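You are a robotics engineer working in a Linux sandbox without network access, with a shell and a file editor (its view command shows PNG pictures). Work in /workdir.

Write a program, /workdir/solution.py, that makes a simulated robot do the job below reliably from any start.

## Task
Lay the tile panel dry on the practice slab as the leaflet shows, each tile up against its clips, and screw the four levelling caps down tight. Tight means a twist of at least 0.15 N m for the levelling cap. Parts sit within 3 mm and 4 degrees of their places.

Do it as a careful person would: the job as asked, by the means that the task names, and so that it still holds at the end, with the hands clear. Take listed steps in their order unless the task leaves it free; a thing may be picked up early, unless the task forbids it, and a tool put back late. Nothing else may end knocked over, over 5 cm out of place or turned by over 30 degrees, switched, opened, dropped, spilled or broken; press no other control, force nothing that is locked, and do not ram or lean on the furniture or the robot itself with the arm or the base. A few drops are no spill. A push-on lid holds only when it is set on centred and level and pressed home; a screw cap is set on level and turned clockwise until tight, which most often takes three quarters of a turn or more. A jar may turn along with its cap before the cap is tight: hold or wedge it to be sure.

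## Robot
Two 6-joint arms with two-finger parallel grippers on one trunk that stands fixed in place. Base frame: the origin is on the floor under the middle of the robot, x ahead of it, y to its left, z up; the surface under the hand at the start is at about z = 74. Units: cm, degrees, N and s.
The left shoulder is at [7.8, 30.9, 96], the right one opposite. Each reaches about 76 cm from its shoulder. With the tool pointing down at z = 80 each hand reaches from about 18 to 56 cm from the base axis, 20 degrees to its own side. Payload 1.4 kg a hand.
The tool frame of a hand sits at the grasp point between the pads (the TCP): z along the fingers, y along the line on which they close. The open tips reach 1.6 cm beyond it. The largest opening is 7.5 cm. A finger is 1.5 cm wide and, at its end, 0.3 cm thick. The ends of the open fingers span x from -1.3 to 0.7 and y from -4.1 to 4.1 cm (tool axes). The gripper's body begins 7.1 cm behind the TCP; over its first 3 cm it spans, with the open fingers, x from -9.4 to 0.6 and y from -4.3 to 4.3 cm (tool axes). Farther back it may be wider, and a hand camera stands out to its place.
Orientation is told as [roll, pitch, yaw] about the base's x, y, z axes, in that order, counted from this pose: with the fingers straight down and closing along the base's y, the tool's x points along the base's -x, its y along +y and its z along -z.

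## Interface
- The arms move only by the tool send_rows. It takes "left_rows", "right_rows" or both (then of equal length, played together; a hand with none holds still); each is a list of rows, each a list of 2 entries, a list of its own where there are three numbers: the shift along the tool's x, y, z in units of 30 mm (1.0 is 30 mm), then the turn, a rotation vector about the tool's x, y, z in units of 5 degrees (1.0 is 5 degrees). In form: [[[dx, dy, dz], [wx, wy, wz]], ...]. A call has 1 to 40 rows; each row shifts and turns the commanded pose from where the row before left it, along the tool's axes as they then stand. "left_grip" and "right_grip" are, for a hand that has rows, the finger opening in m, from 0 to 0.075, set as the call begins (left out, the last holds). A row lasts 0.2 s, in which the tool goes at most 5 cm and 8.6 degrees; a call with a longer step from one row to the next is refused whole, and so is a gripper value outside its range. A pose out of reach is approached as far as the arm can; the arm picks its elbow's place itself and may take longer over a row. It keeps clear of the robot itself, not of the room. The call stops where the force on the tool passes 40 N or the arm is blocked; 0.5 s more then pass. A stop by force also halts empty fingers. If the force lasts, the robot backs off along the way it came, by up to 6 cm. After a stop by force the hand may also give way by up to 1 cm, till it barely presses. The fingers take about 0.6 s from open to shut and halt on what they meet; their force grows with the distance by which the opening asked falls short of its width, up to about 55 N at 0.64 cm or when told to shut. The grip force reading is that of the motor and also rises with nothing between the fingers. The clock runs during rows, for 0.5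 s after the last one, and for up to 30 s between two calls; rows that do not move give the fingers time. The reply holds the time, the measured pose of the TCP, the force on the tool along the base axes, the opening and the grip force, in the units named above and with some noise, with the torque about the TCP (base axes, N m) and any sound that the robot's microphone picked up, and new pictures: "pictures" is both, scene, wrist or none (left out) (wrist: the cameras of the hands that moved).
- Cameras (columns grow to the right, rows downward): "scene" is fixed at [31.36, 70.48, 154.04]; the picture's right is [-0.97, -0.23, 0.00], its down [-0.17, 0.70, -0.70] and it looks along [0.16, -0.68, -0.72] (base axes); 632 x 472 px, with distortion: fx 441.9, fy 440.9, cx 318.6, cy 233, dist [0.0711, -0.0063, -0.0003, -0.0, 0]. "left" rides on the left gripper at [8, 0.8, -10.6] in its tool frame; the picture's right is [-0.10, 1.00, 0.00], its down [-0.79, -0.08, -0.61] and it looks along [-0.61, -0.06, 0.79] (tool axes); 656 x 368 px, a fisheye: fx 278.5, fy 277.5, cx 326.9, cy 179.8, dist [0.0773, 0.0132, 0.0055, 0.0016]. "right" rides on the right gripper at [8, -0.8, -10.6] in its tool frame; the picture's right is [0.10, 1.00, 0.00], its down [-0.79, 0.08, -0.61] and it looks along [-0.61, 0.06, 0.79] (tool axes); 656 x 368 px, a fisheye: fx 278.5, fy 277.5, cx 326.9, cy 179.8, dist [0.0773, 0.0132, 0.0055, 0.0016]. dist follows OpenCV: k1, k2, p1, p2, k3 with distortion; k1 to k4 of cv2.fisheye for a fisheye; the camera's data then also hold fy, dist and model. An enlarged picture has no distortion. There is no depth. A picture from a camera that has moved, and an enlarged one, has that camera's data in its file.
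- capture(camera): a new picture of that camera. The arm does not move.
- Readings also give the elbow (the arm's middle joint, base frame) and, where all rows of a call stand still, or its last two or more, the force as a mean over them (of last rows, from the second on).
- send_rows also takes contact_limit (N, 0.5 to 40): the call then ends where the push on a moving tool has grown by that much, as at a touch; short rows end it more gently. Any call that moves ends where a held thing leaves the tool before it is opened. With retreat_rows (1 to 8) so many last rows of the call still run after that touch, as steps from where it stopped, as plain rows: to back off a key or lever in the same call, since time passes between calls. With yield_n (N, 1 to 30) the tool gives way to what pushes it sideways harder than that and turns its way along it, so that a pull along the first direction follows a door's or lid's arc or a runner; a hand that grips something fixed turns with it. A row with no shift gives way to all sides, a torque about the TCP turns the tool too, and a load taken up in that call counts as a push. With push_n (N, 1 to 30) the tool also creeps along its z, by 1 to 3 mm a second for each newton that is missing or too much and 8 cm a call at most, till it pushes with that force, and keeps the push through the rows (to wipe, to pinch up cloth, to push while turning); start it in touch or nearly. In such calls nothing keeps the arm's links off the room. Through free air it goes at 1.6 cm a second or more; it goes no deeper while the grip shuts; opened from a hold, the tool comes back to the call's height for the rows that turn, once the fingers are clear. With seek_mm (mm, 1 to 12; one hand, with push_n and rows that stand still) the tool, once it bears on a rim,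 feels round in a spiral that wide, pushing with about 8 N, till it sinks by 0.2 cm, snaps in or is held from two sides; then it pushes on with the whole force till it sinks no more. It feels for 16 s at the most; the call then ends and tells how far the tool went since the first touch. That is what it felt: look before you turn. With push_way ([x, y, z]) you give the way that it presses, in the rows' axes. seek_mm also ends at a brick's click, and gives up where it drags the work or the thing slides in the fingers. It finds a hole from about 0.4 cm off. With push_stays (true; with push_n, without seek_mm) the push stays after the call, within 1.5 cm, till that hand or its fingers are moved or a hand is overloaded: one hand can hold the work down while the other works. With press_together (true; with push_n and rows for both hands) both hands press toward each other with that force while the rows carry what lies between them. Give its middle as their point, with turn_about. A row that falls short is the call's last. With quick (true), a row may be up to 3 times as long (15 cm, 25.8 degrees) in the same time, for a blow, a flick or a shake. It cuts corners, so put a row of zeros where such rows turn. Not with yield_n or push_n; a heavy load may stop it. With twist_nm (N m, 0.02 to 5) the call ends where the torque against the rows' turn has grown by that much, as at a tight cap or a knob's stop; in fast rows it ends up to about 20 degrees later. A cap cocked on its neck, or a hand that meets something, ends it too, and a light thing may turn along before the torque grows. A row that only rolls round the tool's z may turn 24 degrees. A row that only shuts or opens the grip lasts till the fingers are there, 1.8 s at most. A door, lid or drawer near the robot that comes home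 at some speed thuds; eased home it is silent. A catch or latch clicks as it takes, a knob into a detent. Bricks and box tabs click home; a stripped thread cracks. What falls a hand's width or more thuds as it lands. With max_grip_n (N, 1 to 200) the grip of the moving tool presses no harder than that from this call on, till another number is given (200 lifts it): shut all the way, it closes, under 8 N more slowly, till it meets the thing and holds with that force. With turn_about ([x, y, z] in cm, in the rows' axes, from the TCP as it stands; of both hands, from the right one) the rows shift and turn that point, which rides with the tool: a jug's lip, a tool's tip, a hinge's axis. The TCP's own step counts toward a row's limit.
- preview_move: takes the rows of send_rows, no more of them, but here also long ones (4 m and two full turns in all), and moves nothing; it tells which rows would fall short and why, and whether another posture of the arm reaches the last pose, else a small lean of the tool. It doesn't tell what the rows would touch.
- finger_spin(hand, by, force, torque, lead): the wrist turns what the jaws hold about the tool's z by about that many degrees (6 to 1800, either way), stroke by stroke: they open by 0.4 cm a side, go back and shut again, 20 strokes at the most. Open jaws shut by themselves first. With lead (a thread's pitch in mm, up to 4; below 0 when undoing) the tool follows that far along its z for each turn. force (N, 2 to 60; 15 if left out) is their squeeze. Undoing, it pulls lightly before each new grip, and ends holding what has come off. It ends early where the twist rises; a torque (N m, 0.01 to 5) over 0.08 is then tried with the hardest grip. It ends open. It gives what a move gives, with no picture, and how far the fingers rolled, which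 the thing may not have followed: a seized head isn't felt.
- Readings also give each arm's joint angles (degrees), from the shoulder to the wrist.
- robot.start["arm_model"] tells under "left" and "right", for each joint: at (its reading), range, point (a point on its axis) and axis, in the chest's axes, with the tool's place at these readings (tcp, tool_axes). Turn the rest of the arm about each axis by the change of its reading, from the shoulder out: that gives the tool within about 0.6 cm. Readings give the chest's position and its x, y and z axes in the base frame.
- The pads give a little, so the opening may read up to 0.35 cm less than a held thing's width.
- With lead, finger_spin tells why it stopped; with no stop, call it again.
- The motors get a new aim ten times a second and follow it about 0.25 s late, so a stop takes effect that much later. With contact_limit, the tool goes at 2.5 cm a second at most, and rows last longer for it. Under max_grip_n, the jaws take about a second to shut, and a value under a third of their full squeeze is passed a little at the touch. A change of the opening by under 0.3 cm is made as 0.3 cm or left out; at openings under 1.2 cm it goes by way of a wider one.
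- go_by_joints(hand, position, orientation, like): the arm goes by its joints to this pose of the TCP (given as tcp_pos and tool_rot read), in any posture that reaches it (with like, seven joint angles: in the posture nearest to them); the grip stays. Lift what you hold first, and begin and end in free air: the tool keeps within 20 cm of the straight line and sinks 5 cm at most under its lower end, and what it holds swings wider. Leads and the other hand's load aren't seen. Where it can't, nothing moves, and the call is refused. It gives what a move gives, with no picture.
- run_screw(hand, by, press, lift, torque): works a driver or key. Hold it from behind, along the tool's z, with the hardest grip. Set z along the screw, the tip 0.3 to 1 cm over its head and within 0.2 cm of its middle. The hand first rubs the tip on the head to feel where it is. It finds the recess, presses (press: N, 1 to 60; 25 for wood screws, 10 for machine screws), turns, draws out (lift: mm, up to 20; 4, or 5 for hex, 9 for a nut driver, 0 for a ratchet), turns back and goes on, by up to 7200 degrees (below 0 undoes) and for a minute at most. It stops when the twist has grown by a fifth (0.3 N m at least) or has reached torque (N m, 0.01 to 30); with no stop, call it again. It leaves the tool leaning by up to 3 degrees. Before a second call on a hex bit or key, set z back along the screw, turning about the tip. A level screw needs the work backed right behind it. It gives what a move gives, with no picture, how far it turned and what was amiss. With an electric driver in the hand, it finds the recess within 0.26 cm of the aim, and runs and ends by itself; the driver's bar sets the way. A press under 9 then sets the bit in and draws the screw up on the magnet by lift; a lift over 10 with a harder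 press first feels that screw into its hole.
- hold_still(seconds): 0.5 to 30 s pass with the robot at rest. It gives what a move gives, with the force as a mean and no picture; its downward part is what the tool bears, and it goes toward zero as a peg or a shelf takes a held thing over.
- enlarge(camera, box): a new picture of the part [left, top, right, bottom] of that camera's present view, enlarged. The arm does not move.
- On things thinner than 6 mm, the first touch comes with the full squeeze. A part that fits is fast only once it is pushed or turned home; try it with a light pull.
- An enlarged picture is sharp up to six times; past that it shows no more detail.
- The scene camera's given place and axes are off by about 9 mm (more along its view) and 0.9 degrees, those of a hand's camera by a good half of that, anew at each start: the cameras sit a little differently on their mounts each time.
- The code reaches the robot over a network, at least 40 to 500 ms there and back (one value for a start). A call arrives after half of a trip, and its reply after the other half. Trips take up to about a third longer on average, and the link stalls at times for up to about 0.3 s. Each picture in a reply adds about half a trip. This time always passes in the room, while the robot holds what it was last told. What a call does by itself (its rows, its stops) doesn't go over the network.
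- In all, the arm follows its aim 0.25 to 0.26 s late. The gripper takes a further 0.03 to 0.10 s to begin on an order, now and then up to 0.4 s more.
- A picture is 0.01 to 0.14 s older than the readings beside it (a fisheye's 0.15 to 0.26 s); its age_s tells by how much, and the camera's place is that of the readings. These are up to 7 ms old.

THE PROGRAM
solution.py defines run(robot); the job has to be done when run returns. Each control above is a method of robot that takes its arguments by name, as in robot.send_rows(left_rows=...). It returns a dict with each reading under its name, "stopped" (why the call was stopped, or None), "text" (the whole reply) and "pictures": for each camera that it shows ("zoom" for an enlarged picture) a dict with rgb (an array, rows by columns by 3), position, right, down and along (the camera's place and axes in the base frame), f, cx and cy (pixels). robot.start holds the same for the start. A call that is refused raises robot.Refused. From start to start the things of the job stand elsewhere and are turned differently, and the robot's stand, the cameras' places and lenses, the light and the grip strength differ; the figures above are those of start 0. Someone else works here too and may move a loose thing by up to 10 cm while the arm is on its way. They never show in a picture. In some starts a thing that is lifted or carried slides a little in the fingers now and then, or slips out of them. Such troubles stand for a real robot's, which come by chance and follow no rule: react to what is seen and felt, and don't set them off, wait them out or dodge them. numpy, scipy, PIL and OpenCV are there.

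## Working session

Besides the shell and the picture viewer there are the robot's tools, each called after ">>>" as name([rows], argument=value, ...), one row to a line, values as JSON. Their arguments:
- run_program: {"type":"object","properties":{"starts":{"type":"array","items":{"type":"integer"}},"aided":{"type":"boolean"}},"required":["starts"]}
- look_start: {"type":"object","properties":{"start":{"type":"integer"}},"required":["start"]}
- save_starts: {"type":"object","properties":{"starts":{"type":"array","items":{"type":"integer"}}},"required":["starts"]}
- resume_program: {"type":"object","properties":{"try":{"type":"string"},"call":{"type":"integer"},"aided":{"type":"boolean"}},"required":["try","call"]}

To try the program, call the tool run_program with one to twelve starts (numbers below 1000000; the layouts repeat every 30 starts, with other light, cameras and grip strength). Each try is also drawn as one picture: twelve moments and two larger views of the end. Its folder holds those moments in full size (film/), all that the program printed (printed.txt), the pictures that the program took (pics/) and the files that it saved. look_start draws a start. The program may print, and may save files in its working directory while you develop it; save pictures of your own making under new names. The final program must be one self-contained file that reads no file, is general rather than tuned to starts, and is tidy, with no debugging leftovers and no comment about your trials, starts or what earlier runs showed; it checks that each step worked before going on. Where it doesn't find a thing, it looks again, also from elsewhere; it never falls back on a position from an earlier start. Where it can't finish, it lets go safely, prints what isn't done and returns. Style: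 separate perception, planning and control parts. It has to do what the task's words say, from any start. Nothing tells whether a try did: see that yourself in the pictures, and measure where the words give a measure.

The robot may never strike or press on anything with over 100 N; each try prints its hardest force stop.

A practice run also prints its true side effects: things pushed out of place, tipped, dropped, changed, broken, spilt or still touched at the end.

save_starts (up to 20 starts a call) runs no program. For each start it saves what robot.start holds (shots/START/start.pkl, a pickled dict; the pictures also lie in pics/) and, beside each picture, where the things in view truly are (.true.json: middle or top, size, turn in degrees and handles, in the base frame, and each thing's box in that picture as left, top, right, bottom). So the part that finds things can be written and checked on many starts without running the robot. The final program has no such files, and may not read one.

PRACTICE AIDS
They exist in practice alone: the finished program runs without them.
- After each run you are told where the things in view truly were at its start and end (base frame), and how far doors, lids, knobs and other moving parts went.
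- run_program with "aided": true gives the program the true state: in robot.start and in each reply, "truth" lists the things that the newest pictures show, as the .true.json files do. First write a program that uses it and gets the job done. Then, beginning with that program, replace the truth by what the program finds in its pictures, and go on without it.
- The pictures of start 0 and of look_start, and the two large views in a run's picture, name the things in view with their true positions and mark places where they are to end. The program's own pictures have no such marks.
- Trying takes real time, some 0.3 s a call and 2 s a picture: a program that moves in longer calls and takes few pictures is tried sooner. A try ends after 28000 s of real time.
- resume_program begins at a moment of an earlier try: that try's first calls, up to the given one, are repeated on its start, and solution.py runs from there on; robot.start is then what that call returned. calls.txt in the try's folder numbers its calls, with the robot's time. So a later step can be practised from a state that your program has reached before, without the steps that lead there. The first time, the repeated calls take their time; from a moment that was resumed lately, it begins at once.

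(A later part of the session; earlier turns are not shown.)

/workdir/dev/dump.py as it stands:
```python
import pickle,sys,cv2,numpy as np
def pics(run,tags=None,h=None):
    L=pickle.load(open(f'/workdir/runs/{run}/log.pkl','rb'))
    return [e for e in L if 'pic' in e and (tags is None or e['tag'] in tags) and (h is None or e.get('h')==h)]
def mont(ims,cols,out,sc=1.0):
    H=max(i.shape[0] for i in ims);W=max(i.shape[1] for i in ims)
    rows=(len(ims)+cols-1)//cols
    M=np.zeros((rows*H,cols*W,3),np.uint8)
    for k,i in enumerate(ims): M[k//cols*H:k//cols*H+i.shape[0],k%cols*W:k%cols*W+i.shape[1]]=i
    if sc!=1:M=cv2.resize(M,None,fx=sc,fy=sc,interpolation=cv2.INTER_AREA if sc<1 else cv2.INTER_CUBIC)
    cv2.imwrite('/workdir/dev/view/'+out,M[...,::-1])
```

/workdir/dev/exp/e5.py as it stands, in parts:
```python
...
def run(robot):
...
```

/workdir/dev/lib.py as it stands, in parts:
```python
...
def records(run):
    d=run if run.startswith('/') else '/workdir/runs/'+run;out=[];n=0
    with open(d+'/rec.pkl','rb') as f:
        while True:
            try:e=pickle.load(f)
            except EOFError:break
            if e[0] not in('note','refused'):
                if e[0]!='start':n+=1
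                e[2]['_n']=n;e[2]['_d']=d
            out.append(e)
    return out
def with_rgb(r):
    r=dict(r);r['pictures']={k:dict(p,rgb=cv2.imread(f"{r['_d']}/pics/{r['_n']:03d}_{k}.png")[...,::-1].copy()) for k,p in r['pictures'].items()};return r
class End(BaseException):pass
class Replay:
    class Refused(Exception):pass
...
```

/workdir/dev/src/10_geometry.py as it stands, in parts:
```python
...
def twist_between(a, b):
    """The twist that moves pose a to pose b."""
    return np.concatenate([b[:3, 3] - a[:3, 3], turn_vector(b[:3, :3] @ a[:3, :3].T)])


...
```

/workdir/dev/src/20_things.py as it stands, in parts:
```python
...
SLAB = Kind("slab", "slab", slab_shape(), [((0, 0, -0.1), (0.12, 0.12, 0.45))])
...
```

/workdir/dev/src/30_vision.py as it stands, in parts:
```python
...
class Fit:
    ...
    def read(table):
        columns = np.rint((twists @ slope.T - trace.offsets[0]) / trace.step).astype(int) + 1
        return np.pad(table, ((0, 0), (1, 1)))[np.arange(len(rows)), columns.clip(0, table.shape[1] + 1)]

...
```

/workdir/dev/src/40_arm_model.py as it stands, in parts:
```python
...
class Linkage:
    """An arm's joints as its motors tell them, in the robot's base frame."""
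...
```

```bash
cd /workdir/dev; cat > t10.py <<'E'
exec(open('lib.py').read())
L=records('009_start4')
for e in L[-5:]:
    if e[0]=='refused':print(e)
    elif e[0]=='send_rows':print(np.array(e[1]['right_rows']).reshape(-1,6),e[2]['text'][:900])
lk=Linkage(-1,(0,0,96))
for s in (4,11,2):
    L=records(f'009_start{s}');N=[e[1] for e in L if e[0]=='note' and 'q' in e[1]]
    print('start',s)
    for n in N:
        if n['tag'].startswith('settle'):
            print(n['tag'],n['ok'],twist_between(n['pred'],n['tool']),n['q'])
E
python3 t10.py
```

```text
[[ 0.77  0.86 -0.28 -0.48  0.59 -0.21]
 [-0.15  0.42 -0.05 -0.17  0.02 -0.44]
 [-0.32  0.83 -0.12 -0.33  0.02 -0.89]
 [-0.53  1.19 -0.22 -0.47 -0.01 -1.37]
 [-0.63  1.1  -0.26 -0.45 -0.06 -1.41]
 [-0.71  1.01 -0.3  -0.41 -0.1  -1.45]
 [-0.77  0.91 -0.34 -0.37 -0.13 -1.49]
 [-0.83  0.8  -0.37 -0.32 -0.16 -1.53]
 [-0.87  0.69 -0.4  -0.27 -0.18 -1.56]
 [-0.9   0.58 -0.43 -0.22 -0.2  -1.6 ]
 [-0.92  0.47 -0.46 -0.16 -0.2  -1.62]
 [-0.92  0.37 -0.49 -0.1  -0.2  -1.65]
 [-0.92  0.26 -0.51 -0.04 -0.19 -1.67]
 [-0.45  0.08 -0.27  0.01 -0.08 -0.85]
 [-0.46  0.05 -0.27  0.01 -0.08 -0.85]
 [-0.43  0.04 -0.28  0.03 -0.07 -0.86]
 [-0.44  0.   -0.28  0.03 -0.07 -0.86]
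 [-0.42 -0.01 -0.29  0.06 -0.05 -0.86]
 [-0.41 -0.04 -0.29  0.06 -0.05 -0.86]
 [-0.39 -0.04 -0.3   0.08 -0.02 -0.87]
 [-0.39 -0.08 -0.3   0.08 -0.02 -0.87]
 [-0.37 -0.08 -0.3   0.1   0.   -0.87]
 [-0.36 -0.11 -0.3   0.1   0.   -0.87]
 [-0.34 -0.11 -0.31  0.11  0.03 -0.88]
 [-0.33 -0.13 -0.31  0.11  0.03 -0.88]
 [-0.31 -0.13 -0.32  0.12  0.07 -0.88]
 [-0.29 -0.16 -0.32  0.12  0.07 -0.88]
 [-0.27 -0.15 -0.32  0.13  0.1  -0.88]
 [-0.26 -0.17 -0.32  0.13  0.1  -0.88]
 [-0.24 -0.16 -0.32  0.13  0.14 -0.87]
 [-0.22 -0.18 -0.32  0.13  0.14 -0.87]
 [-0.21 -0.17 -0.32  0.12  0.17 -0.87]
 [-0.19 -0.19 -0.32  0.12  0.17 -0.87]
 [-0.18 -0.17 -0.32  0.11  0.21 -0.86]
 [-0.16 -0.19 -0.32  0.11  0.21 -0.86]
 [-0.15 -0.17 -0.32  0.09  0.25 -0.86]
 [-0.13 -0.18 -0.32  0.09  0.25 -0.86]
 [-0.12 -0.16 -0.32  0.07  0.28 -0.85]
 [-0.1  -0.17 -0.32  0.07  0.28 -0.85]
 [-0.09 -0.15 -0.31  0.04  0.31 -0.84]] time: 125.0
left_tcp_pos: [27.54, 41.36, 96.85]
left_tool_rot: [0.1, 0.1, 0.0]
left_contact_force: [1.3, 0.6, -0.6]
left_moment: [0.07, -0.03, -0.06]
left_grip_width: 7.5
left_grasp_force: 0.0
left_joint angles: [-23.6, 2.5, 0.0, 104.7, 72.8, 90.1, -23.6]
left_elbow: [8.92, 31.29, 122.4]
right_tcp_pos: [-34.46, 1.08, 136.83]
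right_tool_rot: [122.3, -8.5, 63.2]
right_contact_force: [-0.4, -0.3, -3.9]
right_moment: [-0.15, 0.03, -0.03]
right_grip_width: 7.5
right_grasp_force: 0.0
right_joint angles: [-49.6, -79.2, 0.0, 71.8, -47.4, 113.6, -84.3]
right_elbow: [-9.48, -11.8, 100.89]
right hand out of reach, approached as far as the arm can: row 12 (row 12: the arm would meet the robot's body; short by 2.2 cm and 6.0 degrees)
right joints allow a turn about the tool's z of: [210.0, -30.0]
chest position: [0.0, 0.01, 96.0]
chest axes: [[1.0, 0.0, 0.0], [0.0, 1.0, 0.0], [0.0, 0.0, 1.0]]
('refused', {'hand': 'right', 'position': [-34.50603915028723, 1.293973970009527, 136.7009485699699], 'orientation': [122.11070545427268, -8.436334997814994, 63.22268518905901], 'like': [-49.59326309766492, -79.23869967556153, 0.0, 71.79023545069218, -47.3864023278823, 113.59735202191165, -84.28764573979763]}, 'it found no way there; nothing moved')
start 4
settle0 True [ 0.16 -0.24 -0.06 -0.14 -0.04 -0.08] [32.48 44.2  69.08 56.18 88.61  4.4 ]
settle1 True [ 27.3  -66.67 -32.01 -51.33 -37.55 -63.21] [32.48 44.2  69.08 56.18 88.61  4.4 ]
settle2 False [0. 0. 0. 0. 0. 0.] [32.48 44.2  69.08 56.18 88.61  4.4 ]
settle3 False [0. 0. 0. 0. 0. 0.] [32.52 44.2  68.99 56.02 88.6   4.32]
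settle0 False [0. 0. 0. 0. 0. 0.] [ 14.84 -87.15 148.76 -64.62  81.03 -39.89]
settle1 False [0. 0. 0. 0. 0. 0.] [ 14.84 -87.15 148.76 -64.62  81.03 -39.89]
settle2 False [0. 0. 0. 0. 0. 0.] [ 14.84 -87.15 148.76 -64.62  81.03 -39.89]
settle3 False [0. 0. 0. 0. 0. 0.] [ 14.9  -87.15 148.76 -64.61  81.01 -39.92]
settle0 False [0. 0. 0. 0. 0. 0.] [  5.35 -86.23  68.09 -47.31  79.64 -17.41]
settle1 False [0. 0. 0. 0. 0. 0.] [  5.35 -86.23  68.09 -47.31  79.64 -17.41]
settle2 False [0. 0. 0. 0. 0. 0.] [  5.35 -86.23  68.09 -47.31  79.64 -17.41]
settle3 False [0. 0. 0. 0. 0. 0.] [  5.36 -86.23  68.08 -47.3   79.6  -17.43]
settle0 False [0. 0. 0. 0. 0. 0.] [  2.09 -86.34  49.39 -48.51  80.78 -14.21]
settle1 False [0. 0. 0. 0. 0. 0.] [  2.09 -86.34  49.39 -48.51  80.78 -14.21]
settle2 False [0. 0. 0. 0. 0. 0.] [  2.09 -86.34  49.39 -48.51  80.78 -14.21]
settle3 False [0. 0. 0. 0. 0. 0.] [  2.07 -86.34  49.37 -48.51  80.79 -14.26]
start 11
settle0 True [ 0.59 -0.47  0.31 -0.42  0.5  -0.06] [40.54 44.   69.41 57.52 90.17 14.08]
settle1 False [0. 0. 0. 0. 0. 0.] [40.54 44.   69.41 57.52 90.17 14.08]
settle2 False [0. 0. 0. 0. 0. 0.] [40.54 44.   69.41 57.52 90.17 14.08]
settle3 False [0. 0. 0. 0. 0. 0.] [40.57 44.02 69.28 57.47 90.2  14.2 ]
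settle0 False [0. 0. 0. 0. 0. 0.] [ 46.71  43.46  78.39  51.61  96.02 -35.1 ]
settle1 True [ 0.14  0.33 -0.12  0.03  0.16  0.26] [ 46.71  43.46  78.39  51.61  96.02 -35.1 ]
settle2 True [ 0.01  0.   -0.01 -0.03 -0.03  0.04] [ 46.71  43.46  78.39  51.61  96.02 -35.1 ]
settle3 True [-0.    0.03  0.02  0.01 -0.04 -0.05] [ 46.71  43.48  78.52  51.42  96.1  -35.8 ]
settle0 True [-0.16  0.31 -0.02  0.03 -0.05  0.84] [ 41.17  38.76  81.88  57.6  103.4   84.5 ]
settle1 False [0. 0. 0. 0. 0. 0.] [ 41.17  38.76  81.88  57.6  103.4   84.5 ]
settle2 False [0. 0. 0. 0. 0. 0.] [ 41.17  38.76  81.88  57.6  103.4   84.5 ]
settle3 True [ 0.09 -0.12  0.03 -0.02  0.04 -0.25] [ 41.16  38.76  81.88  57.7  103.51  85.4 ]
settle0 True [ 0.16 -0.27  0.08  0.07  0.   -0.69] [40.4  41.55 86.94 35.   98.9  33.78]
settle1 True [-0.02  0.01 -0.04  0.02  0.01 -0.14] [40.4  41.55 86.94 35.   98.9  33.78]
settle2 False [0. 0. 0. 0. 0. 0.] [40.4  41.55 86.94 35.   98.9  33.78]
settle3 True [-0.05  0.01 -0.04 -0.08 -0.04  0.11] [40.39 41.53 87.01 34.71 98.73 33.07]
start 2
settle0 True [-0.01 -1.08 -0.21  0.07 -0.11 -0.08] [22.84 52.9  54.67 65.07 88.62 -3.02]
settle1 True [0.03 0.02 0.01 0.05 0.1  0.13] [22.84 52.9  54.67 65.07 88.62 -3.02]
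settle2 True [ 0.01 -0.   -0.    0.04  0.01  0.06] [22.84 52.9  54.67 65.07 88.62 -3.02]
settle3 True [-0.02 -0.02 -0.01 -0.03  0.05 -0.05] [22.84 52.89 54.66 64.97 88.61 -3.12]
settle0 True [-0.01  0.03 -0.01 -0.04 -0.21  0.14] [ 28.7   48.75  69.49  55.92  95.34 -52.61]
settle1 True [ 0.   -0.   -0.    0.01 -0.02  0.06] [ 28.7   48.75  69.49  55.92  95.34 -52.61]
settle2 True [ 0.   -0.   -0.    0.   -0.01  0.06] [ 28.7   48.75  69.49  55.92  95.34 -52.61]
settle3 True [-0.08 -0.02 -0.   -0.05  0.15 -0.1 ] [ 28.75  48.76  69.5   55.77  95.6  -53.31]
settle0 True [-0.18 -0.03 -0.03  0.03  0.39  0.09] [ 23.22  47.61  67.1   61.48 103.2   65.85]
settle1 False [0. 0. 0. 0. 0. 0.] [ 23.22  47.61  67.1   61.48 103.2   65.85]
settle2 False [0. 0. 0. 0. 0. 0.] [ 23.22  47.61  67.1   61.48 103.2   65.85]
settle3 True [ 0.02 -0.01  0.02  0.03 -0.02 -0.09] [ 23.2   47.58  66.89  61.71 103.19  66.68]
settle0 True [-0.01 -0.02 -0.03 -0.03  0.01 -0.07] [23.91 50.56 70.69 42.51 94.77 17.19]
settle1 False [0. 0. 0. 0. 0. 0.] [23.91 50.56 70.69 42.51 94.77 17.19]
settle2 True [ 0.    0.01 -0.01 -0.02 -0.02  0.02] [23.91 50.56 70.69 42.51 94.77 17.19]
settle3 True [-0.01 -0.   -0.02 -0.01  0.04 -0.03] [23.95 50.6  70.81 42.11 94.68 16.56]
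```

```bash
cd /workdir/dev; cat > t10.py <<'E'
exec(open('lib.py').read())
for s in (11,2):
    L=records(f'009_start{s}');N=[e[1] for e in L if e[0]=='note' and 'q' in e[1]]
    print('start',s)
    for n in N:
        if n['tag'] in('settle2','settle3'):print(n['tag'],n['cmd']-n['q'])
    q0=None
    for n in N:
        if n['tag'].startswith('play'):
            if q0 is None:q0=n['q'];T0=n['tool']
            print(n['tag'],int(n['ok']),n['cmd']-n['q'],n['q']-q0,twist_between(n['pred'],n['tool']))
    break
E
python3 t10.py; sed -n 1,30p ../runs/009_start11/calls.txt
```

```text
start 11
settle2 [ 0.42  1.54 -1.72 -0.49 -0.69  0.59]
settle3 [ 0.39  1.53 -1.59 -0.44 -0.72  0.47]
settle2 [ 0.4  -2.03  1.09 -0.98  1.   -1.33]
settle3 [ 0.39 -2.04  0.97 -0.8   0.92 -0.62]
settle2 [-0.52 -1.79  0.79  0.62  0.72  1.28]
settle3 [-0.51 -1.79  0.79  0.51  0.61  0.39]
settle2 [-0.52  1.03  1.02 -1.1  -0.6  -1.5 ]
settle3 [-0.5   1.05  0.95 -0.81 -0.43 -0.79]
play0 1 [ 0.3   1.05  0.69 -0.35 -0.43 -0.59] [0. 0. 0. 0. 0. 0.] [ 0.03 -0.03 -0.02 -0.01 -0.04 -0.03]
play0 1 [ 0.39  1.04  0.68 -0.35 -0.48 -0.62] [0.05 0.   0.01 0.   0.05 0.03] [-0.01  0.   -0.01  0.   -0.02  0.02]
play0 1 [ 0.31  1.05  0.69 -0.35 -0.47 -0.64] [ 0.29 -0.    0.    0.01  0.04  0.05] [-0.05  0.04 -0.02 -0.01  0.01  0.09]
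play0 1 [ 0.37  1.01  0.7  -0.37 -0.51 -0.64] [ 0.38  0.04 -0.01  0.03  0.08  0.05] [ 0.01 -0.02 -0.01  0.   -0.01 -0.02]
play0 1 [ 0.4   1.    0.67 -0.4  -0.48 -0.6 ] [0.49 0.04 0.02 0.05 0.05 0.01] [-0.01  0.   -0.01 -0.    0.    0.02]
play0 1 [-0.34  0.97  0.68 -0.38 -0.48 -0.59] [ 0.16  0.08  0.01  0.03  0.05 -0.01] [ 0.01 -0.    0.01  0.02 -0.02 -0.01]
play0 1 [-0.45  0.96  0.66 -0.38 -0.49 -0.62] [0.13 0.09 0.03 0.03 0.06 0.03] [ 0.   -0.01 -0.    0.   -0.   -0.01]
play0 1 [-0.57  0.97  0.65 -0.39 -0.44 -0.41] [ 0.09  0.08  0.04  0.04  0.01 -0.18] [ 0.   -0.01 -0.01  0.    0.   -0.02]
play0 1 [-0.49  0.99  0.64 -0.39 -0.4  -0.39] [-0.14  0.06  0.05  0.04 -0.03 -0.2 ] [ 0.04 -0.05 -0.01 -0.01 -0.01 -0.08]
play0 1 [-0.45  0.99  0.5  -0.25 -0.43 -0.3 ] [-0.32  0.06  0.19 -0.1  -0.01 -0.29] [ 0.04 -0.02  0.    0.02 -0.03 -0.05]
play4 1 [-0.44  0.91  0.57 -0.3   0.77 -0.35] [-0.33  0.14  0.12 -0.05  0.14 -0.24] [ 0.02 -0.01  0.02  0.01 -0.03 -0.02]
play4 1 [-0.43  0.91  0.57 -0.29  0.92 -0.35] [-0.34  0.14  0.13 -0.06  0.15 -0.25] [ 0.   -0.01 -0.   -0.    0.   -0.01]
play4 1 [-0.42  0.9   0.52 -0.22  0.57 -0.33] [-0.35  0.15  0.17 -0.13  0.65 -0.26] [-0.02 -0.   -0.01  0.01  0.03  0.01]
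play4 1 [-0.4   0.89  0.52 -0.23  0.67 -0.33] [-0.37  0.16  0.17 -0.12  0.69 -0.27] [ 0.01 -0.02 -0.01 -0.03  0.   -0.02]
play4 1 [-0.38  0.88  0.51 -0.23  0.82 -0.31] [-0.4   0.17  0.18 -0.12  0.69 -0.28] [-0.   -0.   -0.   -0.01 -0.    0.01]
play4 1 [-0.35  0.88  0.5  -0.26 -0.53 -0.31] [-0.43  0.17  0.19 -0.09  0.39 -0.28] [-0.    0.   -0.01  0.    0.01  0.  ]
play4 1 [-0.34  0.87  0.49 -0.26 -0.68 -0.31] [-0.44  0.18  0.2  -0.09  0.39 -0.29] [ 0.   -0.01 -0.   -0.    0.   -0.01]
play4 1 [-0.34  0.87  0.47 -0.26 -0.83 -0.31] [-0.44  0.18  0.22 -0.09  0.39 -0.29] [ 0.01 -0.01 -0.    0.   -0.   -0.01]
play4 1 [-0.33  0.85  0.47 -0.27 -0.75 -0.31] [-0.45  0.2   0.23 -0.08  0.15 -0.28] [ 0.   -0.    0.    0.01 -0.   -0.01]
play4 1 [-0.32  0.87  0.45 -0.29 -0.52 -0.31] [-0.46  0.17  0.24 -0.06 -0.23 -0.28] [ 0.01 -0.01 -0.   -0.01 -0.02 -0.02]
play3 1 [-0.31  0.88  0.44  0.53 -0.51 -0.32] [-0.46  0.17  0.25  0.59 -0.24 -0.28] [ 0.02  0.03 -0.    0.06 -0.05  0.01]
play3 1 [-0.31  0.86  0.45  0.63 -0.51 -0.31] [-0.47  0.19  0.24  0.64 -0.23 -0.28] [-0.03 -0.04 -0.02 -0.07  0.08 -0.  ]
play3 1 [-0.3   0.87  0.43  0.77 -0.51 -0.31] [-0.47  0.18  0.26  0.65 -0.23 -0.28] [ 0.   -0.01 -0.01 -0.01  0.01 -0.01]
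play3 1 [-0.29  0.82  0.41  0.81 -0.5  -0.32] [-0.49  0.22  0.28  0.76 -0.25 -0.27] [ 0.    0.    0.01  0.02 -0.01 -0.  ]
play3 1 [-0.29  0.83  0.38  0.97 -0.5  -0.33] [-0.49  0.22  0.31  0.74 -0.25 -0.27] [ 0.01 -0.    0.    0.01 -0.01 -0.01]
play3 1 [-0.29  0.8   0.38 -0.85 -0.5  -0.33] [-0.49  0.25  0.31  0.73 -0.25 -0.27] [-0.   -0.01  0.   -0.01  0.02 -0.01]
play3 1 [-0.3   0.82  0.38 -0.74 -0.49 -0.31] [-0.47  0.23  0.31  0.47 -0.25 -0.28] [-0.04 -0.05 -0.01 -0.09  0.11  0.01]
play3 1 [-0.28  0.79  0.4  -0.65 -0.47 -0.33] [-0.5   0.25  0.3   0.22 -0.27 -0.26] [ 0.07  0.05  0.01  0.13 -0.14 -0.02]
play3 1 [-0.28  0.77  0.39 -0.78 -0.47 -0.33] [-0.5   0.28  0.3   0.21 -0.27 -0.26] [ 0.01 -0.01  0.    0.01 -0.01 -0.01]
play3 1 [-0.27  0.77  0.39 -0.94 -0.47 -0.33] [-0.5   0.27  0.31  0.21 -0.27 -0.26] [ 0.   -0.   -0.01 -0.    0.   -0.  ]
play5 1 [-0.28  0.77  0.36 -0.78 -0.5   0.71] [-0.5   0.27  0.33  0.05 -0.24  0.02] [ 0.01 -0.   -0.01  0.04  0.01 -0.1 ]
play5 1 [-0.3   0.79  0.34 -0.78 -0.5   0.71] [-0.48  0.26  0.35  0.06 -0.24  0.17] [ 0.01  0.   -0.    0.05 -0.   -0.12]
play5 1 [-0.26  0.78  0.32 -0.68 -0.38  0.4 ] [-0.52  0.27  0.37 -0.04 -0.36  0.63] [ 0.01 -0.   -0.    0.02 -0.01 -0.06]
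play5 1 [-0.26  0.79  0.3  -0.69 -0.38  0.55] [-0.52  0.26  0.39 -0.03 -0.36  0.63] [ 0.01  0.01 -0.    0.03 -0.01 -0.04]
play5 1 [-0.23  0.77  0.31 -0.68 -0.34  0.71] [-0.55  0.27  0.39 -0.04 -0.41  0.62] [-0.01  0.   -0.01 -0.    0.01 -0.02]
play5 1 [-0.22  0.74  0.33 -0.66 -0.4  -0.63] [-0.55  0.31  0.36 -0.06 -0.35  0.13] [ 0.   -0.01  0.01 -0.02 -0.01  0.04]
play5 1 [-0.22  0.73  0.32 -0.66 -0.39 -0.72] [-0.56  0.32  0.37 -0.07 -0.35  0.08] [-0.   -0.01 -0.   -0.02  0.    0.02]
play5 1 [-0.24  0.73  0.3  -0.57 -0.42 -0.88] [-0.54  0.31  0.39 -0.15 -0.33  0.08] [ 0.   -0.01 -0.01 -0.01  0.   -0.  ]
play5 1 [-0.21  0.71  0.29 -0.56 -0.33 -0.68] [-0.57  0.34  0.4  -0.16 -0.41 -0.27] [ 0.02  0.01  0.    0.07 -0.02 -0.09]
play5 1 [-0.21  0.7   0.28 -0.55 -0.3  -0.63] [-0.57  0.34  0.41 -0.17 -0.44 -0.46] [-0.01 -0.02 -0.   -0.04  0.02  0.03]
1 1.6 s send_rows
2 3.8 s send_rows
3 3.8 s capture
4 4.4 s capture
5 4.5 s enlarge
6 6.6 s send_rows
7 6.7 s capture
8 6.8 s capture
9 7.0 s capture
10 8.1 s hold_still
11 8.2 s capture
12 11.0 s send_rows
13 11.1 s capture
14 11.2 s capture
15 11.4 s capture
16 12.5 s hold_still
17 12.6 s capture
18 17.3 s send_rows
19 17.4 s capture
20 17.5 s capture
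21 17.6 s capture
22 18.8 s hold_still
23 18.9 s capture
24 21.9 s send_rows
25 21.9 s capture
26 22.1 s capture
27 22.2 s capture
28 23.4 s hold_still
29 23.4 s capture
30 24.6 s send_rows
```

```bash
cd /workdir/dev; cat > t11.py <<'E'
exec(open('lib.py').read())
exec(open('exp/e5.py').read())
_f=fit_shape
def fit_shape(kind,guess,spread,look,others=()):
    f=_f(kind,guess,spread,look,others)
    if kind is SLAB:print(REC.n,'agree %.2f seen %.2f'%(f.agreement,f.seen),twist_between(guess,f.pose),np.sqrt(np.diag(spread)),'%.1e'%np.abs(spread-spread.T).max(),'%.1e'%np.linalg.eigvalsh(spread).min())
    return f
for s in(4,11):
    REC=Replay(f'009_start{s}',22)
    try:run(REC)
    except End as e:print(e)
E
python3 t11.py
```

```text
3 agree 1.00 seen 0.82 [-0.13  0.21  0.16  1.83 -0.36  2.27] [1.2 1.2 1.2 3.  3.  3. ] 0.0e+00 1.4e+00
3 agree 1.00 seen 0.82 [ 0. -0. -0.  0. -0.  0.] [0.4 0.4 0.4 1.  1.  1. ] 0.0e+00 1.6e-01
3 agree 0.33 seen 0.65 [-2.75 -0.52  2.08  2.51  0.85  3.87] [1.2 1.2 1.2 3.  3.  3. ] 0.0e+00 1.4e+00
3 agree 0.33 seen 0.65 [-0.22  0.09  0.14  0.21  0.08  0.2 ] [0.4 0.4 0.4 1.  1.  1. ] 0.0e+00 1.6e-01
3 agree 0.45 seen 0.71 [ 3.04  2.21 -2.4   2.54  2.3  -0.55] [1.2 1.2 1.2 3.  3.  3. ] 0.0e+00 1.4e+00
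3 agree 0.45 seen 0.71 [ 0.12 -0.06 -0.08 -0.08 -0.02 -0.06] [0.4 0.4 0.4 1.  1.  1. ] 0.0e+00 1.6e-01
3 agree 1.00 seen 0.82 [ 0.  0. -0.  0. -0.  0.] [0.3 0.3 0.3 1.  1.  1. ] 0.0e+00 9.0e-02
True
True[ WARN:0@1.327] global loadsave.cpp:275 findDecoder imread_('/workdir/runs/009_start4/pics/007_right.png'): can't open/read file: check file path/integrity
Traceback (most recent call last):
  File "/workdir/dev/t11.py", line 10, in <module>
    try:run(REC)
        ~~~^^^^^
  File "<string>", line 21, in run
  File "<string>", line 11, in see
  File "/workdir/dev/src/70_arm.py", line 176, in look
    reply = self.robot.capture(camera=self.hand)
  File "<string>", line 45, in g
  File "<string>", line 31, in with_rgb
TypeError: 'NoneType' object is not subscriptable
```

```bash
cd /workdir/runs; ls 009_start4/pics | head -20; ls 009_start4/pics | wc -l; ls 009_start11/pics | wc -l; grep -c -E "capture|enlarge" 009_start11/calls.txt; cat 009_start4/pics/*_right.json | head -30
```

```text
000_left.json
000_left.png
000_right.json
000_right.png
000_scene.json
000_scene.png
003_right.json
003_right.png
004_right.json
004_right.png
005_zoom.json
005_zoom.png
008_right.json
008_right.png
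009_right.json
009_right.png
010_right.json
010_right.png
012_right.json
012_right.png
124
168
81
{"position": [25.21, -22.11, 106.72], "right": [-0.1086, 0.9939, 0.0157], "down": [0.7893, 0.0766, 0.6092], "along": [0.6044, 0.0786, -0.7928], "f": 278.5, "cx": 326.9, "cy": 179.8, "fy": 277.5, "dist": [0.0773, 0.0132, 0.0055, 0.0016], "model": "fisheye", "age_s": 0.247}{"position": [27.18, -15.88, 106.18], "right": [-0.4393, 0.8983, -0.0083], "down": [0.6082, 0.3043, 0.7332], "along": [0.6611, 0.317, -0.68], "f": 278.5, "cx": 326.9, "cy": 179.8, "fy": 277.5, "dist": [0.0773, 0.0132, 0.0055, 0.0016], "model": "fisheye", "age_s": 0.242}{"position": [27.18, -15.87, 106.19], "right": [-0.4395, 0.8983, -0.0083], "down": [0.6079, 0.3043, 0.7334], "along": [0.6612, 0.3172, -0.6798], "f": 278.5, "cx": 326.9, "cy": 179.8, "fy": 277.5, "dist": [0.0773, 0.0132, 0.0055, 0.0016], "model": "fisheye", "age_s": 0.231}{"position": [35.79, -10.63, 95.3], "right": [-0.5593, 0.8287, 0.0212], "down": [0.5581, 0.3575, 0.7489], "along": [0.613, 0.4307, -0.6624], "f": 278.5, "cx": 326.9, "cy": 179.8, "fy": 277.5, "dist": [0.0773, 0.0132, 0.0055, 0.0016], "model": "fisheye", "age_s": 0.23}{"position": [35.79, -10.62, 95.3], "right": [-0.5596, 0.8285, 0.0213], "down": [0.5578, 0.3576, 0.7491], "along": [0.613, 0.431, -0.6622], "f": 278.5, "cx": 326.9, "cy": 179.8, "fy": 277.5, "dist": [0.0773, 0.0132, 0.0055, 0.0016], "model": "fisheye", "age_s": 0.243}{"position": [35.79, -10.62, 95.3], "right": [-0.5597, 0.8285, 0.0213], "down": [0.5577, 0.3576, 0.7492], "along": [0.613, 0.4312, -0.6621], "f": 278.5, "cx": 326.9, "cy": 179.8, "fy": 277.5, "dist": [0.0773, 0.0132, 0.0055, 0.0016], "model": "fisheye", "age_s": 0.233}{"position": [35.8, -10.6, 95.3], "right": [-0.56, 0.8282, 0.0213], "down": [0.5573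, 0.3574, 0.7495], "along": [0.6131, 0.4316, -0.6617], "f": 278.5, "cx": 326.9, "cy": 179.8, "fy": 277.5, "dist": [0.0773, 0.0132, 0.0055, 0.0016], "model": "fisheye", "age_s": 0.219}{"position": [10.28, -36.63, 129.34], "right": [0.5164, 0.8533, -0.0721], "down": [-0.6192, 0.314, -0.7196], "along": [-0.5914, 0.4162, 0.6906], "f": 278.5, "cx": 326.9, "cy": 179.8, "fy": 277.5, "dist": [0.0773, 0.0132, 0.0055, 0.0016], "model": "fisheye", "age_s": 0.247}{"position": [10.28, -36.63, 129.34], "right": [0.5164, 0.8533, -0.0721], "down": [-0.6193, 0.314, -0.7196], "along": [-0.5914, 0.4162, 0.6906], "f": 278.5, "cx": 326.9, "cy": 179.8, "fy": 277.5, "dist": [0.0773, 0.0132, 0.0055, 0.0016], "model": "fisheye", "age_s": 0.216}{"position": [10.27, -36.63, 129.34], "right": [0.5164, 0.8533, -0.0721], "down": [-0.6192, 0.314, -0.7196], "along": [-0.5914, 0.4162, 0.6906], "f": 278.5, "cx": 326.9, "cy": 179.8, "fy": 277.5, "dist": [0.0773, 0.0132, 0.0055, 0.0016], "model": "fisheye", "age_s": 0.226}{"position": [10.27, -36.63, 129.35], "right": [0.5164, 0.8533, -0.0719], "down": [-0.6192, 0.314, -0.7198], "along": [-0.5916, 0.4162, 0.6904], "f": 278.5, "cx": 326.9, "cy": 179.8, "fy": 277.5, "dist": [0.0773, 0.0132, 0.0055, 0.0016], "model": "fisheye", "age_s": 0.225}{"position": [-39.28, -37.58, 135.53], "right": [0.2273, 0.9304, 0.2874], "down": [0.2756, 0.2216, -0.9354], "along": [-0.934, 0.2918, -0.206], "f": 278.5, "cx": 326.9, "cy": 179.8, "fy": 277.5, "dist": [0.0773, 0.0132, 0.0055, 0.0016], "model": "fisheye", "age_s": 0.238}{"position": [-39.28, -37.58, 135.53], "right": [0.2273, 0.9304, 0.2874], "down": [0.2757, 0.2216, -0.9354], "along": [-0.934, 0.2918, -0.2061], "f": 278.5, "cx": 326.9, "cy": 179.8, "fy": 277.5, "dist": [0.0773, 0.0132, 0.0055, 0.0016], "model": "fisheye",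 "age_s": 0.241}{"position": [-39.29, -37.57, 135.53], "right": [0.2273, 0.9304, 0.2875], "down": [0.2757, 0.2216, -0.9354], "along": [-0.934, 0.2918, -0.2062], "f": 278.5, "cx": 326.9, "cy": 179.8, "fy": 277.5, "dist": [0.0773, 0.0132, 0.0055, 0.0016], "model": "fisheye", "age_s": 0.224}{"position": [-39.3, -37.57, 135.53], "right": [0.2272, 0.9304, 0.2875], "down": [0.276, 0.2216, -0.9353], "along": [-0.9339, 0.2919, -0.2064], "f": 278.5, "cx": 326.9, "cy": 179.8, "fy": 277.5, "dist": [0.0773, 0.0132, 0.0055, 0.0016], "model": "fisheye", "age_s": 0.234}{"position": [-50.79, -34.86, 126.52], "right": [0.1433, 0.9341, 0.3272], "down": [0.5786, 0.1891, -0.7934], "along": [-0.8029, 0.3029, -0.5133], "f": 278.5, "cx": 326.9, "cy": 179.8, "fy": 277.5, "dist": [0.0773, 0.0132, 0.0055, 0.0016], "model": "fisheye", "age_s": 0.248}{"position": [-50.79, -34.86, 126.52], "right": [0.1433, 0.9341, 0.3272], "down": [0.5787, 0.1891, -0.7933], "along": [-0.8029, 0.303, -0.5134], "f": 278.5, "cx": 326.9, "cy": 179.8, "fy": 277.5, "dist": [0.0773, 0.0132, 0.0055, 0.0016], "model": "fisheye", "age_s": 0.241}{"position": [-50.79, -34.86, 126.52], "right": [0.1433, 0.9341, 0.3272], "down": [0.5787, 0.1891, -0.7933], "along": [-0.8028, 0.303, -0.5135], "f": 278.5, "cx": 326.9, "cy": 179.8, "fy": 277.5, "dist": [0.0773, 0.0132, 0.0055, 0.0016], "model": "fisheye", "age_s": 0.224}{"position": [-50.81, -34.85, 126.5], "right": [0.1432, 0.9341, 0.3273], "down": [0.5791, 0.1891, -0.793], "along": [-0.8026, 0.303, -0.5138], "f": 278.5, "cx": 326.9, "cy": 179.8, "fy": 277.5, "dist": [0.0773, 0.0132, 0.0055, 0.0016], "model": "fisheye", "age_s": 0.243}{"position": [-50.4, -34.89, 126.93], "right": [0.1453, 0.934, 0.3262], "down": [0.5743, 0.1889, -0.7966], "along": [-0.8056, 0.3032, -0.5089], "f":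 278.5, "cx": 326.9, "cy": 179.8, "fy": 277.5, "dist": [0.0773, 0.0132, 0.0055, 0.0016], "model": "fisheye", "age_s": 0.235}{"position": [-49.71, -34.83, 127.62], "right": [0.1521, 0.9341, 0.3228], "down": [0.5582, 0.1884, -0.8081], "along": [-0.8157, 0.303, -0.4927], "f": 278.5, "cx": 326.9, "cy": 179.8, "fy": 277.5, "dist": [0.0773, 0.0132, 0.0055, 0.0016], "model": "fisheye", "age_s": 0.221}{"position": [-49.06, -34.82, 128.28], "right": [0.1582, 0.9346, 0.3186], "down": [0.542, 0.1876, -0.8192], "along": [-0.8254, 0.3023, -0.4768], "f": 278.5, "cx": 326.9, "cy": 179.8, "fy": 277.5, "dist": [0.0773, 0.0132, 0.0055, 0.0016], "model": "fisheye", "age_s": 0.243}{"position": [-48.39, -34.85, 128.95], "right": [0.1684, 0.9341, 0.3145], "down": [0.5274, 0.1842, -0.8294], "along": [-0.8327, 0.3056, -0.4617], "f": 278.5, "cx": 326.9, "cy": 179.8, "fy": 277.5, "dist": [0.0773, 0.0132, 0.0055, 0.0016], "model": "fisheye", "age_s": 0.225}{"position": [-47.72, -34.81, 129.56], "right": [0.1744, 0.9344, 0.3107], "down": [0.5119, 0.1835, -0.8392], "along": [-0.8412, 0.3054, -0.4463], "f": 278.5, "cx": 326.9, "cy": 179.8, "fy": 277.5, "dist": [0.0773, 0.0132, 0.0055, 0.0016], "model": "fisheye", "age_s": 0.237}{"position": [-46.97, -34.7, 130.23], "right": [0.1818, 0.9345, 0.3061], "down": [0.4945, 0.1821, -0.8499], "along": [-0.8499, 0.3058, -0.429], "f": 278.5, "cx": 326.9, "cy": 179.8, "fy": 277.5, "dist": [0.0773, 0.0132, 0.0055, 0.0016], "model": "fisheye", "age_s": 0.223}{"position": [-46.22, -34.67, 130.84], "right": [0.182, 0.9354, 0.3031], "down": [0.4765, 0.1858, -0.8593], "along": [-0.8601, 0.3008, -0.4119], "f": 278.5, "cx": 326.9, "cy": 179.8, "fy": 277.5, "dist": [0.0773, 0.0132, 0.0055, 0.0016], "model": "fisheye", "age_s": 0.245}{"position": [-45.5, -34.65, 131.39],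 "right": [0.18, 0.9364, 0.3013], "down": [0.4597, 0.1907, -0.8674], "along": [-0.8696, 0.2946, -0.3962], "f": 278.5, "cx": 326.9, "cy": 179.8, "fy": 277.5, "dist": [0.0773, 0.0132, 0.0055, 0.0016], "model": "fisheye", "age_s": 0.23}{"position": [-44.86, -34.63, 131.87], "right": [0.1853, 0.9366, 0.2976], "down": [0.4457, 0.1898, -0.8749], "along": [-0.8758, 0.2947, -0.3823], "f": 278.5, "cx": 326.9, "cy": 179.8, "fy": 277.5, "dist": [0.0773, 0.0132, 0.0055, 0.0016], "model": "fisheye", "age_s": 0.242}{"position": [-43.96, -34.61, 132.53], "right": [0.1834, 0.9375, 0.2958], "down": [0.4269, 0.1951, -0.883], "along": [-0.8855, 0.2882, -0.3644], "f": 278.5, "cx": 326.9, "cy": 179.8, "fy": 277.5, "dist": [0.0773, 0.0132, 0.0055, 0.0016], "model": "fisheye", "age_s": 0.228}{"position": [-43.03, -36.07, 132.29], "right": [-0.0452, 0.9335, 0.3556], "down": [0.3594, 0.3473, -0.8661], "along": [-0.9321, 0.0887, -0.3512], "f": 278.5, "cx": 326.9, "cy": 179.8, "fy": 277.5, "dist": [0.0773, 0.0132, 0.0055, 0.0016], "model": "fisheye", "age_s": 0.224}{"position": [-43.03, -36.07, 132.29], "right": [-0.0456, 0.9334, 0.3558], "down": [0.3593, 0.3477, -0.866], "along": [-0.9321, 0.0884, -0.3512], "f": 278.5, "cx": 326.9, "cy": 179.8, "fy": 277.5, "dist": [0.0773, 0.0132, 0.0055, 0.0016], "model": "fisheye", "age_s": 0.223}{"position": [-43.04, -36.07, 132.28], "right": [-0.0457, 0.9334, 0.3558], "down": [0.3595, 0.3477, -0.8659], "along": [-0.932, 0.0884, -0.3514], "f": 278.5, "cx": 326.9, "cy": 179.8, "fy": 277.5, "dist": [0.0773, 0.0132, 0.0055, 0.0016], "model": "fisheye", "age_s": 0.225}{"position": [-43.05, -36.08, 132.27], "right": [-0.0447, 0.9335, 0.3557], "down": [0.3601, 0.3472, -0.8659], "along": [-0.9318, 0.0894, -0.3516], "f": 278.5, "cx": 326.9, "cy": 179.8, "fy": 277.5,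 "dist": [0.0773, 0.0132, 0.0055, 0.0016], "model": "fisheye", "age_s": 0.245}{"position": [-43.05, -36.08, 132.27], "right": [-0.0447, 0.9335, 0.3557], "down": [0.3601, 0.3472, -0.8659], "along": [-0.9318, 0.0894, -0.3517], "f": 278.5, "cx": 326.9, "cy": 179.8, "fy": 277.5, "dist": [0.0773, 0.0132, 0.0055, 0.0016], "model": "fisheye", "age_s": 0.237}{"position": [-43.81, -34.98, 132.45], "right": [0.1307, 0.942, 0.3092], "down": [0.4152, 0.2312, -0.8799], "along": [-0.9003, 0.2434, -0.3609], "f": 278.5, "cx": 326.9, "cy": 179.8, "fy": 277.5, "dist": [0.0773, 0.0132, 0.0055, 0.0016], "model": "fisheye", "age_s": 0.233}{"position": [-43.81, -34.97, 132.44], "right": [0.1316, 0.9419, 0.3089], "down": [0.4155, 0.2305, -0.8799], "along": [-0.9, 0.2442, -0.3611], "f": 278.5, "cx": 326.9, "cy": 179.8, "fy": 277.5, "dist": [0.0773, 0.0132, 0.0055, 0.0016], "model": "fisheye", "age_s": 0.222}{"position": [-43.82, -34.98, 132.43], "right": [0.1317, 0.9419, 0.3088], "down": [0.4157, 0.2303, -0.8799], "along": [-0.8999, 0.2443, -0.3613], "f": 278.5, "cx": 326.9, "cy": 179.8, "fy": 277.5, "dist": [0.0773, 0.0132, 0.0055, 0.0016], "model": "fisheye", "age_s": 0.231}{"position": [-43.84, -34.95, 132.44], "right": [0.1319, 0.9417, 0.3096], "down": [0.4159, 0.2309, -0.8796], "along": [-0.8997, 0.2448, -0.3612], "f": 278.5, "cx": 326.9, "cy": 179.8, "fy": 277.5, "dist": [0.0773, 0.0132, 0.0055, 0.0016], "model": "fisheye", "age_s": 0.221}{"position": [-43.84, -34.98, 132.43], "right": [0.1317, 0.9417, 0.3096], "down": [0.4159, 0.231, -0.8796], "along": [-0.8998, 0.2446, -0.3612], "f": 278.5, "cx": 326.9, "cy": 179.8, "fy": 277.5, "dist": [0.0773, 0.0132, 0.0055, 0.0016], "model": "fisheye", "age_s": 0.227}{"position": [-38.96, -34.8, 134.81], "right": [0.2157, 0.9444, 0.2482], "down": [0.1356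, 0.2227, -0.9654], "along": [-0.967, 0.2419, -0.08], "f": 278.5, "cx": 326.9, "cy": 179.8, "fy": 277.5, "dist": [0.0773, 0.0132, 0.0055, 0.0016], "model": "fisheye", "age_s": 0.222}{"position": [-38.87, -34.8, 134.82], "right": [0.2166, 0.9445, 0.2471], "down": [0.1315, 0.2225, -0.966], "along": [-0.9674, 0.2418, -0.076], "f": 278.5, "cx": 326.9, "cy": 179.8, "fy": 277.5, "dist": [0.0773, 0.0132, 0.0055, 0.0016], "model": "fisheye", "age_s": 0.218}{"position": [-38.86, -34.77, 134.83], "right": [0.216, 0.9447, 0.2469], "down": [0.1308, 0.2225, -0.9661], "along": [-0.9676, 0.241, -0.0755], "f": 278.5, "cx": 326.9, "cy": 179.8, "fy": 277.5, "dist": [0.0773, 0.0132, 0.0055, 0.0016], "model": "fisheye", "age_s": 0.241}{"position": [-38.86, -34.75, 134.83], "right": [0.2163, 0.9446, 0.2469], "down": [0.1309, 0.2225, -0.9661], "along": [-0.9676, 0.2413, -0.0755], "f": 278.5, "cx": 326.9, "cy": 179.8, "fy": 277.5, "dist": [0.0773, 0.0132, 0.0055, 0.0016], "model": "fisheye", "age_s": 0.227}{"position": [-38.87, -34.75, 134.83], "right": [0.2162, 0.9447, 0.2468], "down": [0.1309, 0.2224, -0.9661], "along": [-0.9676, 0.2413, -0.0756], "f": 278.5, "cx": 326.9, "cy": 179.8, "fy": 277.5, "dist": [0.0773, 0.0132, 0.0055, 0.0016], "model": "fisheye", "age_s": 0.222}{"position": [-42.74, -34.99, 133.12], "right": [0.152, 0.9426, 0.2971], "down": [0.3513, 0.2294, -0.9077], "along": [-0.9238, 0.2424, -0.2963], "f": 278.5, "cx": 326.9, "cy": 179.8, "fy": 277.5, "dist": [0.0773, 0.0132, 0.0055, 0.0016], "model": "fisheye", "age_s": 0.225}{"position": [-42.76, -34.99, 133.11], "right": [0.1517, 0.9426, 0.2972], "down": [0.3522, 0.2294, -0.9074], "along": [-0.9235, 0.2424, -0.2972], "f": 278.5, "cx": 326.9, "cy": 179.8, "fy": 277.5, "dist": [0.0773, 0.0132, 0.0055, 0.0016], "model": "fisheye",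 "age_s": 0.247}{"position": [-42.76, -34.99, 133.11], "right": [0.1518, 0.9427, 0.297], "down": [0.3523, 0.2291, -0.9074], "along": [-0.9234, 0.2425, -0.2974], "f": 278.5, "cx": 326.9, "cy": 179.8, "fy": 277.5, "dist": [0.0773, 0.0132, 0.0055, 0.0016], "model": "fisheye", "age_s": 0.23}{"position": [-42.77, -34.95, 133.11], "right": [0.1524, 0.9426, 0.297], "down": [0.3527, 0.2289, -0.9073], "along": [-0.9232, 0.2431, -0.2976], "f": 278.5, "cx": 326.9, "cy": 179.8, "fy": 277.5, "dist": [0.0773, 0.0132, 0.0055, 0.0016], "model": "fisheye", "age_s": 0.219}{"position": [-42.78, -34.94, 133.1], "right": [0.1524, 0.9426, 0.297], "down": [0.3529, 0.2288, -0.9072], "along": [-0.9231, 0.2431, -0.2978], "f": 278.5, "cx": 326.9, "cy": 179.8, "fy": 277.5, "dist": [0.0773, 0.0132, 0.0055, 0.0016], "model": "fisheye", "age_s": 0.222}{"position": [-49.04, -37.69, 115.74], "right": [0.2172, -0.5478, 0.808], "down": [0.7587, 0.6155, 0.2134], "along": [-0.6142, 0.5667, 0.5492], "f": 278.5, "cx": 326.9, "cy": 179.8, "fy": 277.5, "dist": [0.0773, 0.0132, 0.0055, 0.0016], "model": "fisheye", "age_s": 0.223}{"position": [-49.05, -37.65, 115.71], "right": [0.2167, -0.5492, 0.8072], "down": [0.7588, 0.6149, 0.2147], "along": [-0.6142, 0.566, 0.5499], "f": 278.5, "cx": 326.9, "cy": 179.8, "fy": 277.5, "dist": [0.0773, 0.0132, 0.0055, 0.0016], "model": "fisheye", "age_s": 0.225}{"position": [-49.05, -37.6, 115.69], "right": [0.2161, -0.5505, 0.8064], "down": [0.759, 0.6142, 0.2159], "along": [-0.6142, 0.5654, 0.5506], "f": 278.5, "cx": 326.9, "cy": 179.8, "fy": 277.5, "dist": [0.0773, 0.0132, 0.0055, 0.0016], "model": "fisheye", "age_s": 0.23}{"position": [-49.07, -37.51, 115.66], "right": [0.2151, -0.552, 0.8057], "down": [0.7601, 0.6126, 0.2167], "along": [-0.6132, 0.5658, 0.5514], "f": 278.5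, "cx": 326.9, "cy": 179.8, "fy": 277.5, "dist": [0.0773, 0.0132, 0.0055, 0.0016], "model": "fisheye", "age_s": 0.222}{"position": [-49.08, -37.46, 115.65], "right": [0.2145, -0.5521, 0.8058], "down": [0.7606, 0.612, 0.2168], "along": [-0.6128, 0.5664, 0.5512], "f": 278.5, "cx": 326.9, "cy": 179.8, "fy": 277.5, "dist": [0.0773, 0.0132, 0.0055, 0.0016], "model": "fisheye", "age_s": 0.245}{"position": [-48.25, -37.66, 118.63], "right": [0.265, -0.3079, 0.9137], "down": [0.713, 0.7007, 0.0295], "along": [-0.6492, 0.6437, 0.4052], "f": 278.5, "cx": 326.9, "cy": 179.8, "fy": 277.5, "dist": [0.0773, 0.0132, 0.0055, 0.0016], "model": "fisheye", "age_s": 0.227}{"position": [-47.36, -37.47, 121.73], "right": [0.2985, -0.048, 0.9532], "down": [0.6586, 0.7333, -0.1694], "along": [-0.6908, 0.6783, 0.2504], "f": 278.5, "cx": 326.9, "cy": 179.8, "fy": 277.5, "dist": [0.0773, 0.0132, 0.0055, 0.0016], "model": "fisheye", "age_s": 0.225}{"position": [-46.41, -36.74, 124.85], "right": [0.3139, 0.2188, 0.9239], "down": [0.5966, 0.7115, -0.3712], "along": [-0.7387, 0.6676, 0.0928], "f": 278.5, "cx": 326.9, "cy": 179.8, "fy": 277.5, "dist": [0.0773, 0.0132, 0.0055, 0.0016], "model": "fisheye", "age_s": 0.22}{"position": [-45.38, -35.45, 127.71], "right": [0.3078, 0.4687, 0.8279], "down": [0.5298, 0.6384, -0.5584], "along": [-0.7903, 0.6105, -0.0519], "f": 278.5, "cx": 326.9, "cy": 179.8, "fy": 277.5, "dist": [0.0773, 0.0132, 0.0055, 0.0016], "model": "fisheye", "age_s": 0.219}{"position": [-44.4, -33.44, 130.16], "right": [0.2808, 0.6852, 0.672], "down": [0.4662, 0.5147, -0.7196], "along": [-0.839, 0.5152, -0.1749], "f": 278.5, "cx": 326.9, "cy": 179.8, "fy": 277.5, "dist": [0.0773, 0.0132, 0.0055, 0.0016], "model": "fisheye", "age_s": 0.221}
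```

```bash
cd /workdir/dev; python3 - <<'E'
s=open('lib.py').read()
s=s.replace("""            out.append(e)
    return out""","""            out.append(e)
    files={k:iter(sorted(glob.glob(f'{d}/pics/*_{k}.png'),key=lambda f:int(os.path.basename(f).split('_')[0]))) for k in('left','right','scene','zoom')}
    for e in out:
        if e[0] not in('note','refused'):
            for k,p in e[2]['pictures'].items():p['file']=next(files[k],None)
    return out""")
s=s.replace("""cv2.imread(f"{r['_d']}/pics/{r['_n']:03d}_{k}.png")""","cv2.imread(p['file'])")
open('lib.py','w').write(s)
E
python3 t11.py 2>&1 | grep -v "1.2 1.2\|0.4 0.4"| cut -c1-170 | head -40
```

```text
3 agree 1.00 seen 0.82 [ 0.  0. -0.  0. -0.  0.] [0.3 0.3 0.3 1.  1.  1. ] 0.0e+00 9.0e-02
True
True
7 agree 0.98 seen 0.74 [-0.16  0.28  0.07  0.15  0.    0.07] [0.24 0.25 0.17 0.16 0.16 0.14] 1.0e-15 5.5e-03
8 agree 0.97 seen 0.73 [-0.09 -0.11 -0.06 -0.06  0.06 -0.02] [0.01 0.01 0.01 0.05 0.06 0.04] 1.9e-16 6.6e-05
9 agree 0.00 seen 0.00 [0. 0. 0. 0. 0. 0.] [0.49 0.34 0.69 0.36 0.56 0.32] 2.2e-13 2.6e-04
11 agree 0.00 seen 0.00 [0. 0. 0. 0. 0. 0.] [0.5  0.34 0.69 0.36 0.56 0.33] 2.2e-13 4.3e-04
14 agree 0.00 seen 0.32 [-0.05  0.03  0.11  0.07  0.01  0.03] [0.66 0.33 0.86 0.61 0.56 0.43] 4.9e-13 1.2e-02
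15 agree 0.00 seen 0.32 [-0.07  0.06  0.21  0.14  0.01  0.05] [0.66 0.33 0.86 0.61 0.56 0.43] 4.9e-13 1.2e-02
16 agree 0.00 seen 0.32 [-0.08  0.06  0.22  0.15  0.01  0.05] [0.66 0.33 0.86 0.61 0.56 0.43] 4.9e-13 1.2e-02
18 agree 0.00 seen 0.31 [-0.01  0.01  0.04  0.02  0.    0.01] [0.66 0.33 0.86 0.61 0.56 0.43] 4.9e-13 1.2e-02
21 agree 0.00 seen 0.00 [0. 0. 0. 0. 0. 0.] [1.26 0.59 1.16 0.72 0.55 0.79] 2.1e-13 1.9e-02
22 agree 0.00 seen 0.00 [0. 0. 0. 0. 0. 0.] [1.26 0.59 1.16 0.72 0.55 0.79] 2.1e-13 1.9e-02
end
3 agree 0.94 seen 0.89 [-0. -0.  0. -0.  0. -0.] [0.3 0.3 0.3 1.  1.  1. ] 0.0e+00 9.0e-02
True
True
7 agree 0.92 seen 0.70 [-0.53  0.56 -0.24  0.42 -0.4   0.12] [0.37 0.17 0.17 0.18 0.17 0.18] 1.0e-15 5.6e-03
8 agree 0.18 seen 0.70 [-0.02 -0.01 -0.01 -0.03  0.04  0.01] [0.02 0.01 0.01 0.06 0.06 0.05] 3.2e-16 8.4e-05
9 agree 0.04 seen 0.70 [-0.01 -0.   -0.    0.01  0.02 -0.  ] [0.02 0.01 0.01 0.06 0.06 0.05] 3.2e-16 8.4e-05
11 agree 0.43 seen 0.70 [-0.16  0.04 -0.02 -0.08  0.06  0.2 ] [0.03 0.03 0.02 0.06 0.07 0.06] 2.4e-16 2.3e-04
13 agree 0.56 seen 0.32 [-0.08 -0.36 -0.12 -0.65  0.01 -0.06] [0.11 0.13 0.1  0.23 0.23 0.14] 3.4e-16 4.9e-03
14 agree 0.89 seen 0.32 [-0.1  -0.39  0.11 -0.25 -0.11 -0.25] [0.11 0.13 0.1  0.23 0.23 0.14] 3.4e-16 4.9e-03
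15 agree 0.89 seen 0.32 [-0.    0.    0.02  0.07 -0.   -0.06] [0.01 0.02 0.02 0.1  0.09 0.07] 8.0e-17 5.8e-05
17 agree 0.90 seen 0.32 [-0.   -0.03 -0.02 -0.01  0.    0.02] [0.03 0.03 0.02 0.1  0.09 0.07] 8.6e-17 2.3e-04
19 agree 0.78 seen 0.75 [ 0.22 -0.41  0.01 -0.01  0.03 -0.82] [0.12 0.11 0.06 0.2  0.26 0.15] 7.9e-16 1.8e-03
20 agree 0.18 seen 0.75 [ 0.    0.01 -0.01  0.   -0.02 -0.01] [0.01 0.02 0.01 0.05 0.06 0.06] 6.0e-17 5.3e-05
21 agree 0.15 seen 0.75 [ 0.    0.   -0.    0.   -0.02  0.  ] [0.01 0.02 0.01 0.05 0.06 0.06] 6.0e-17 5.3e-05
end
```

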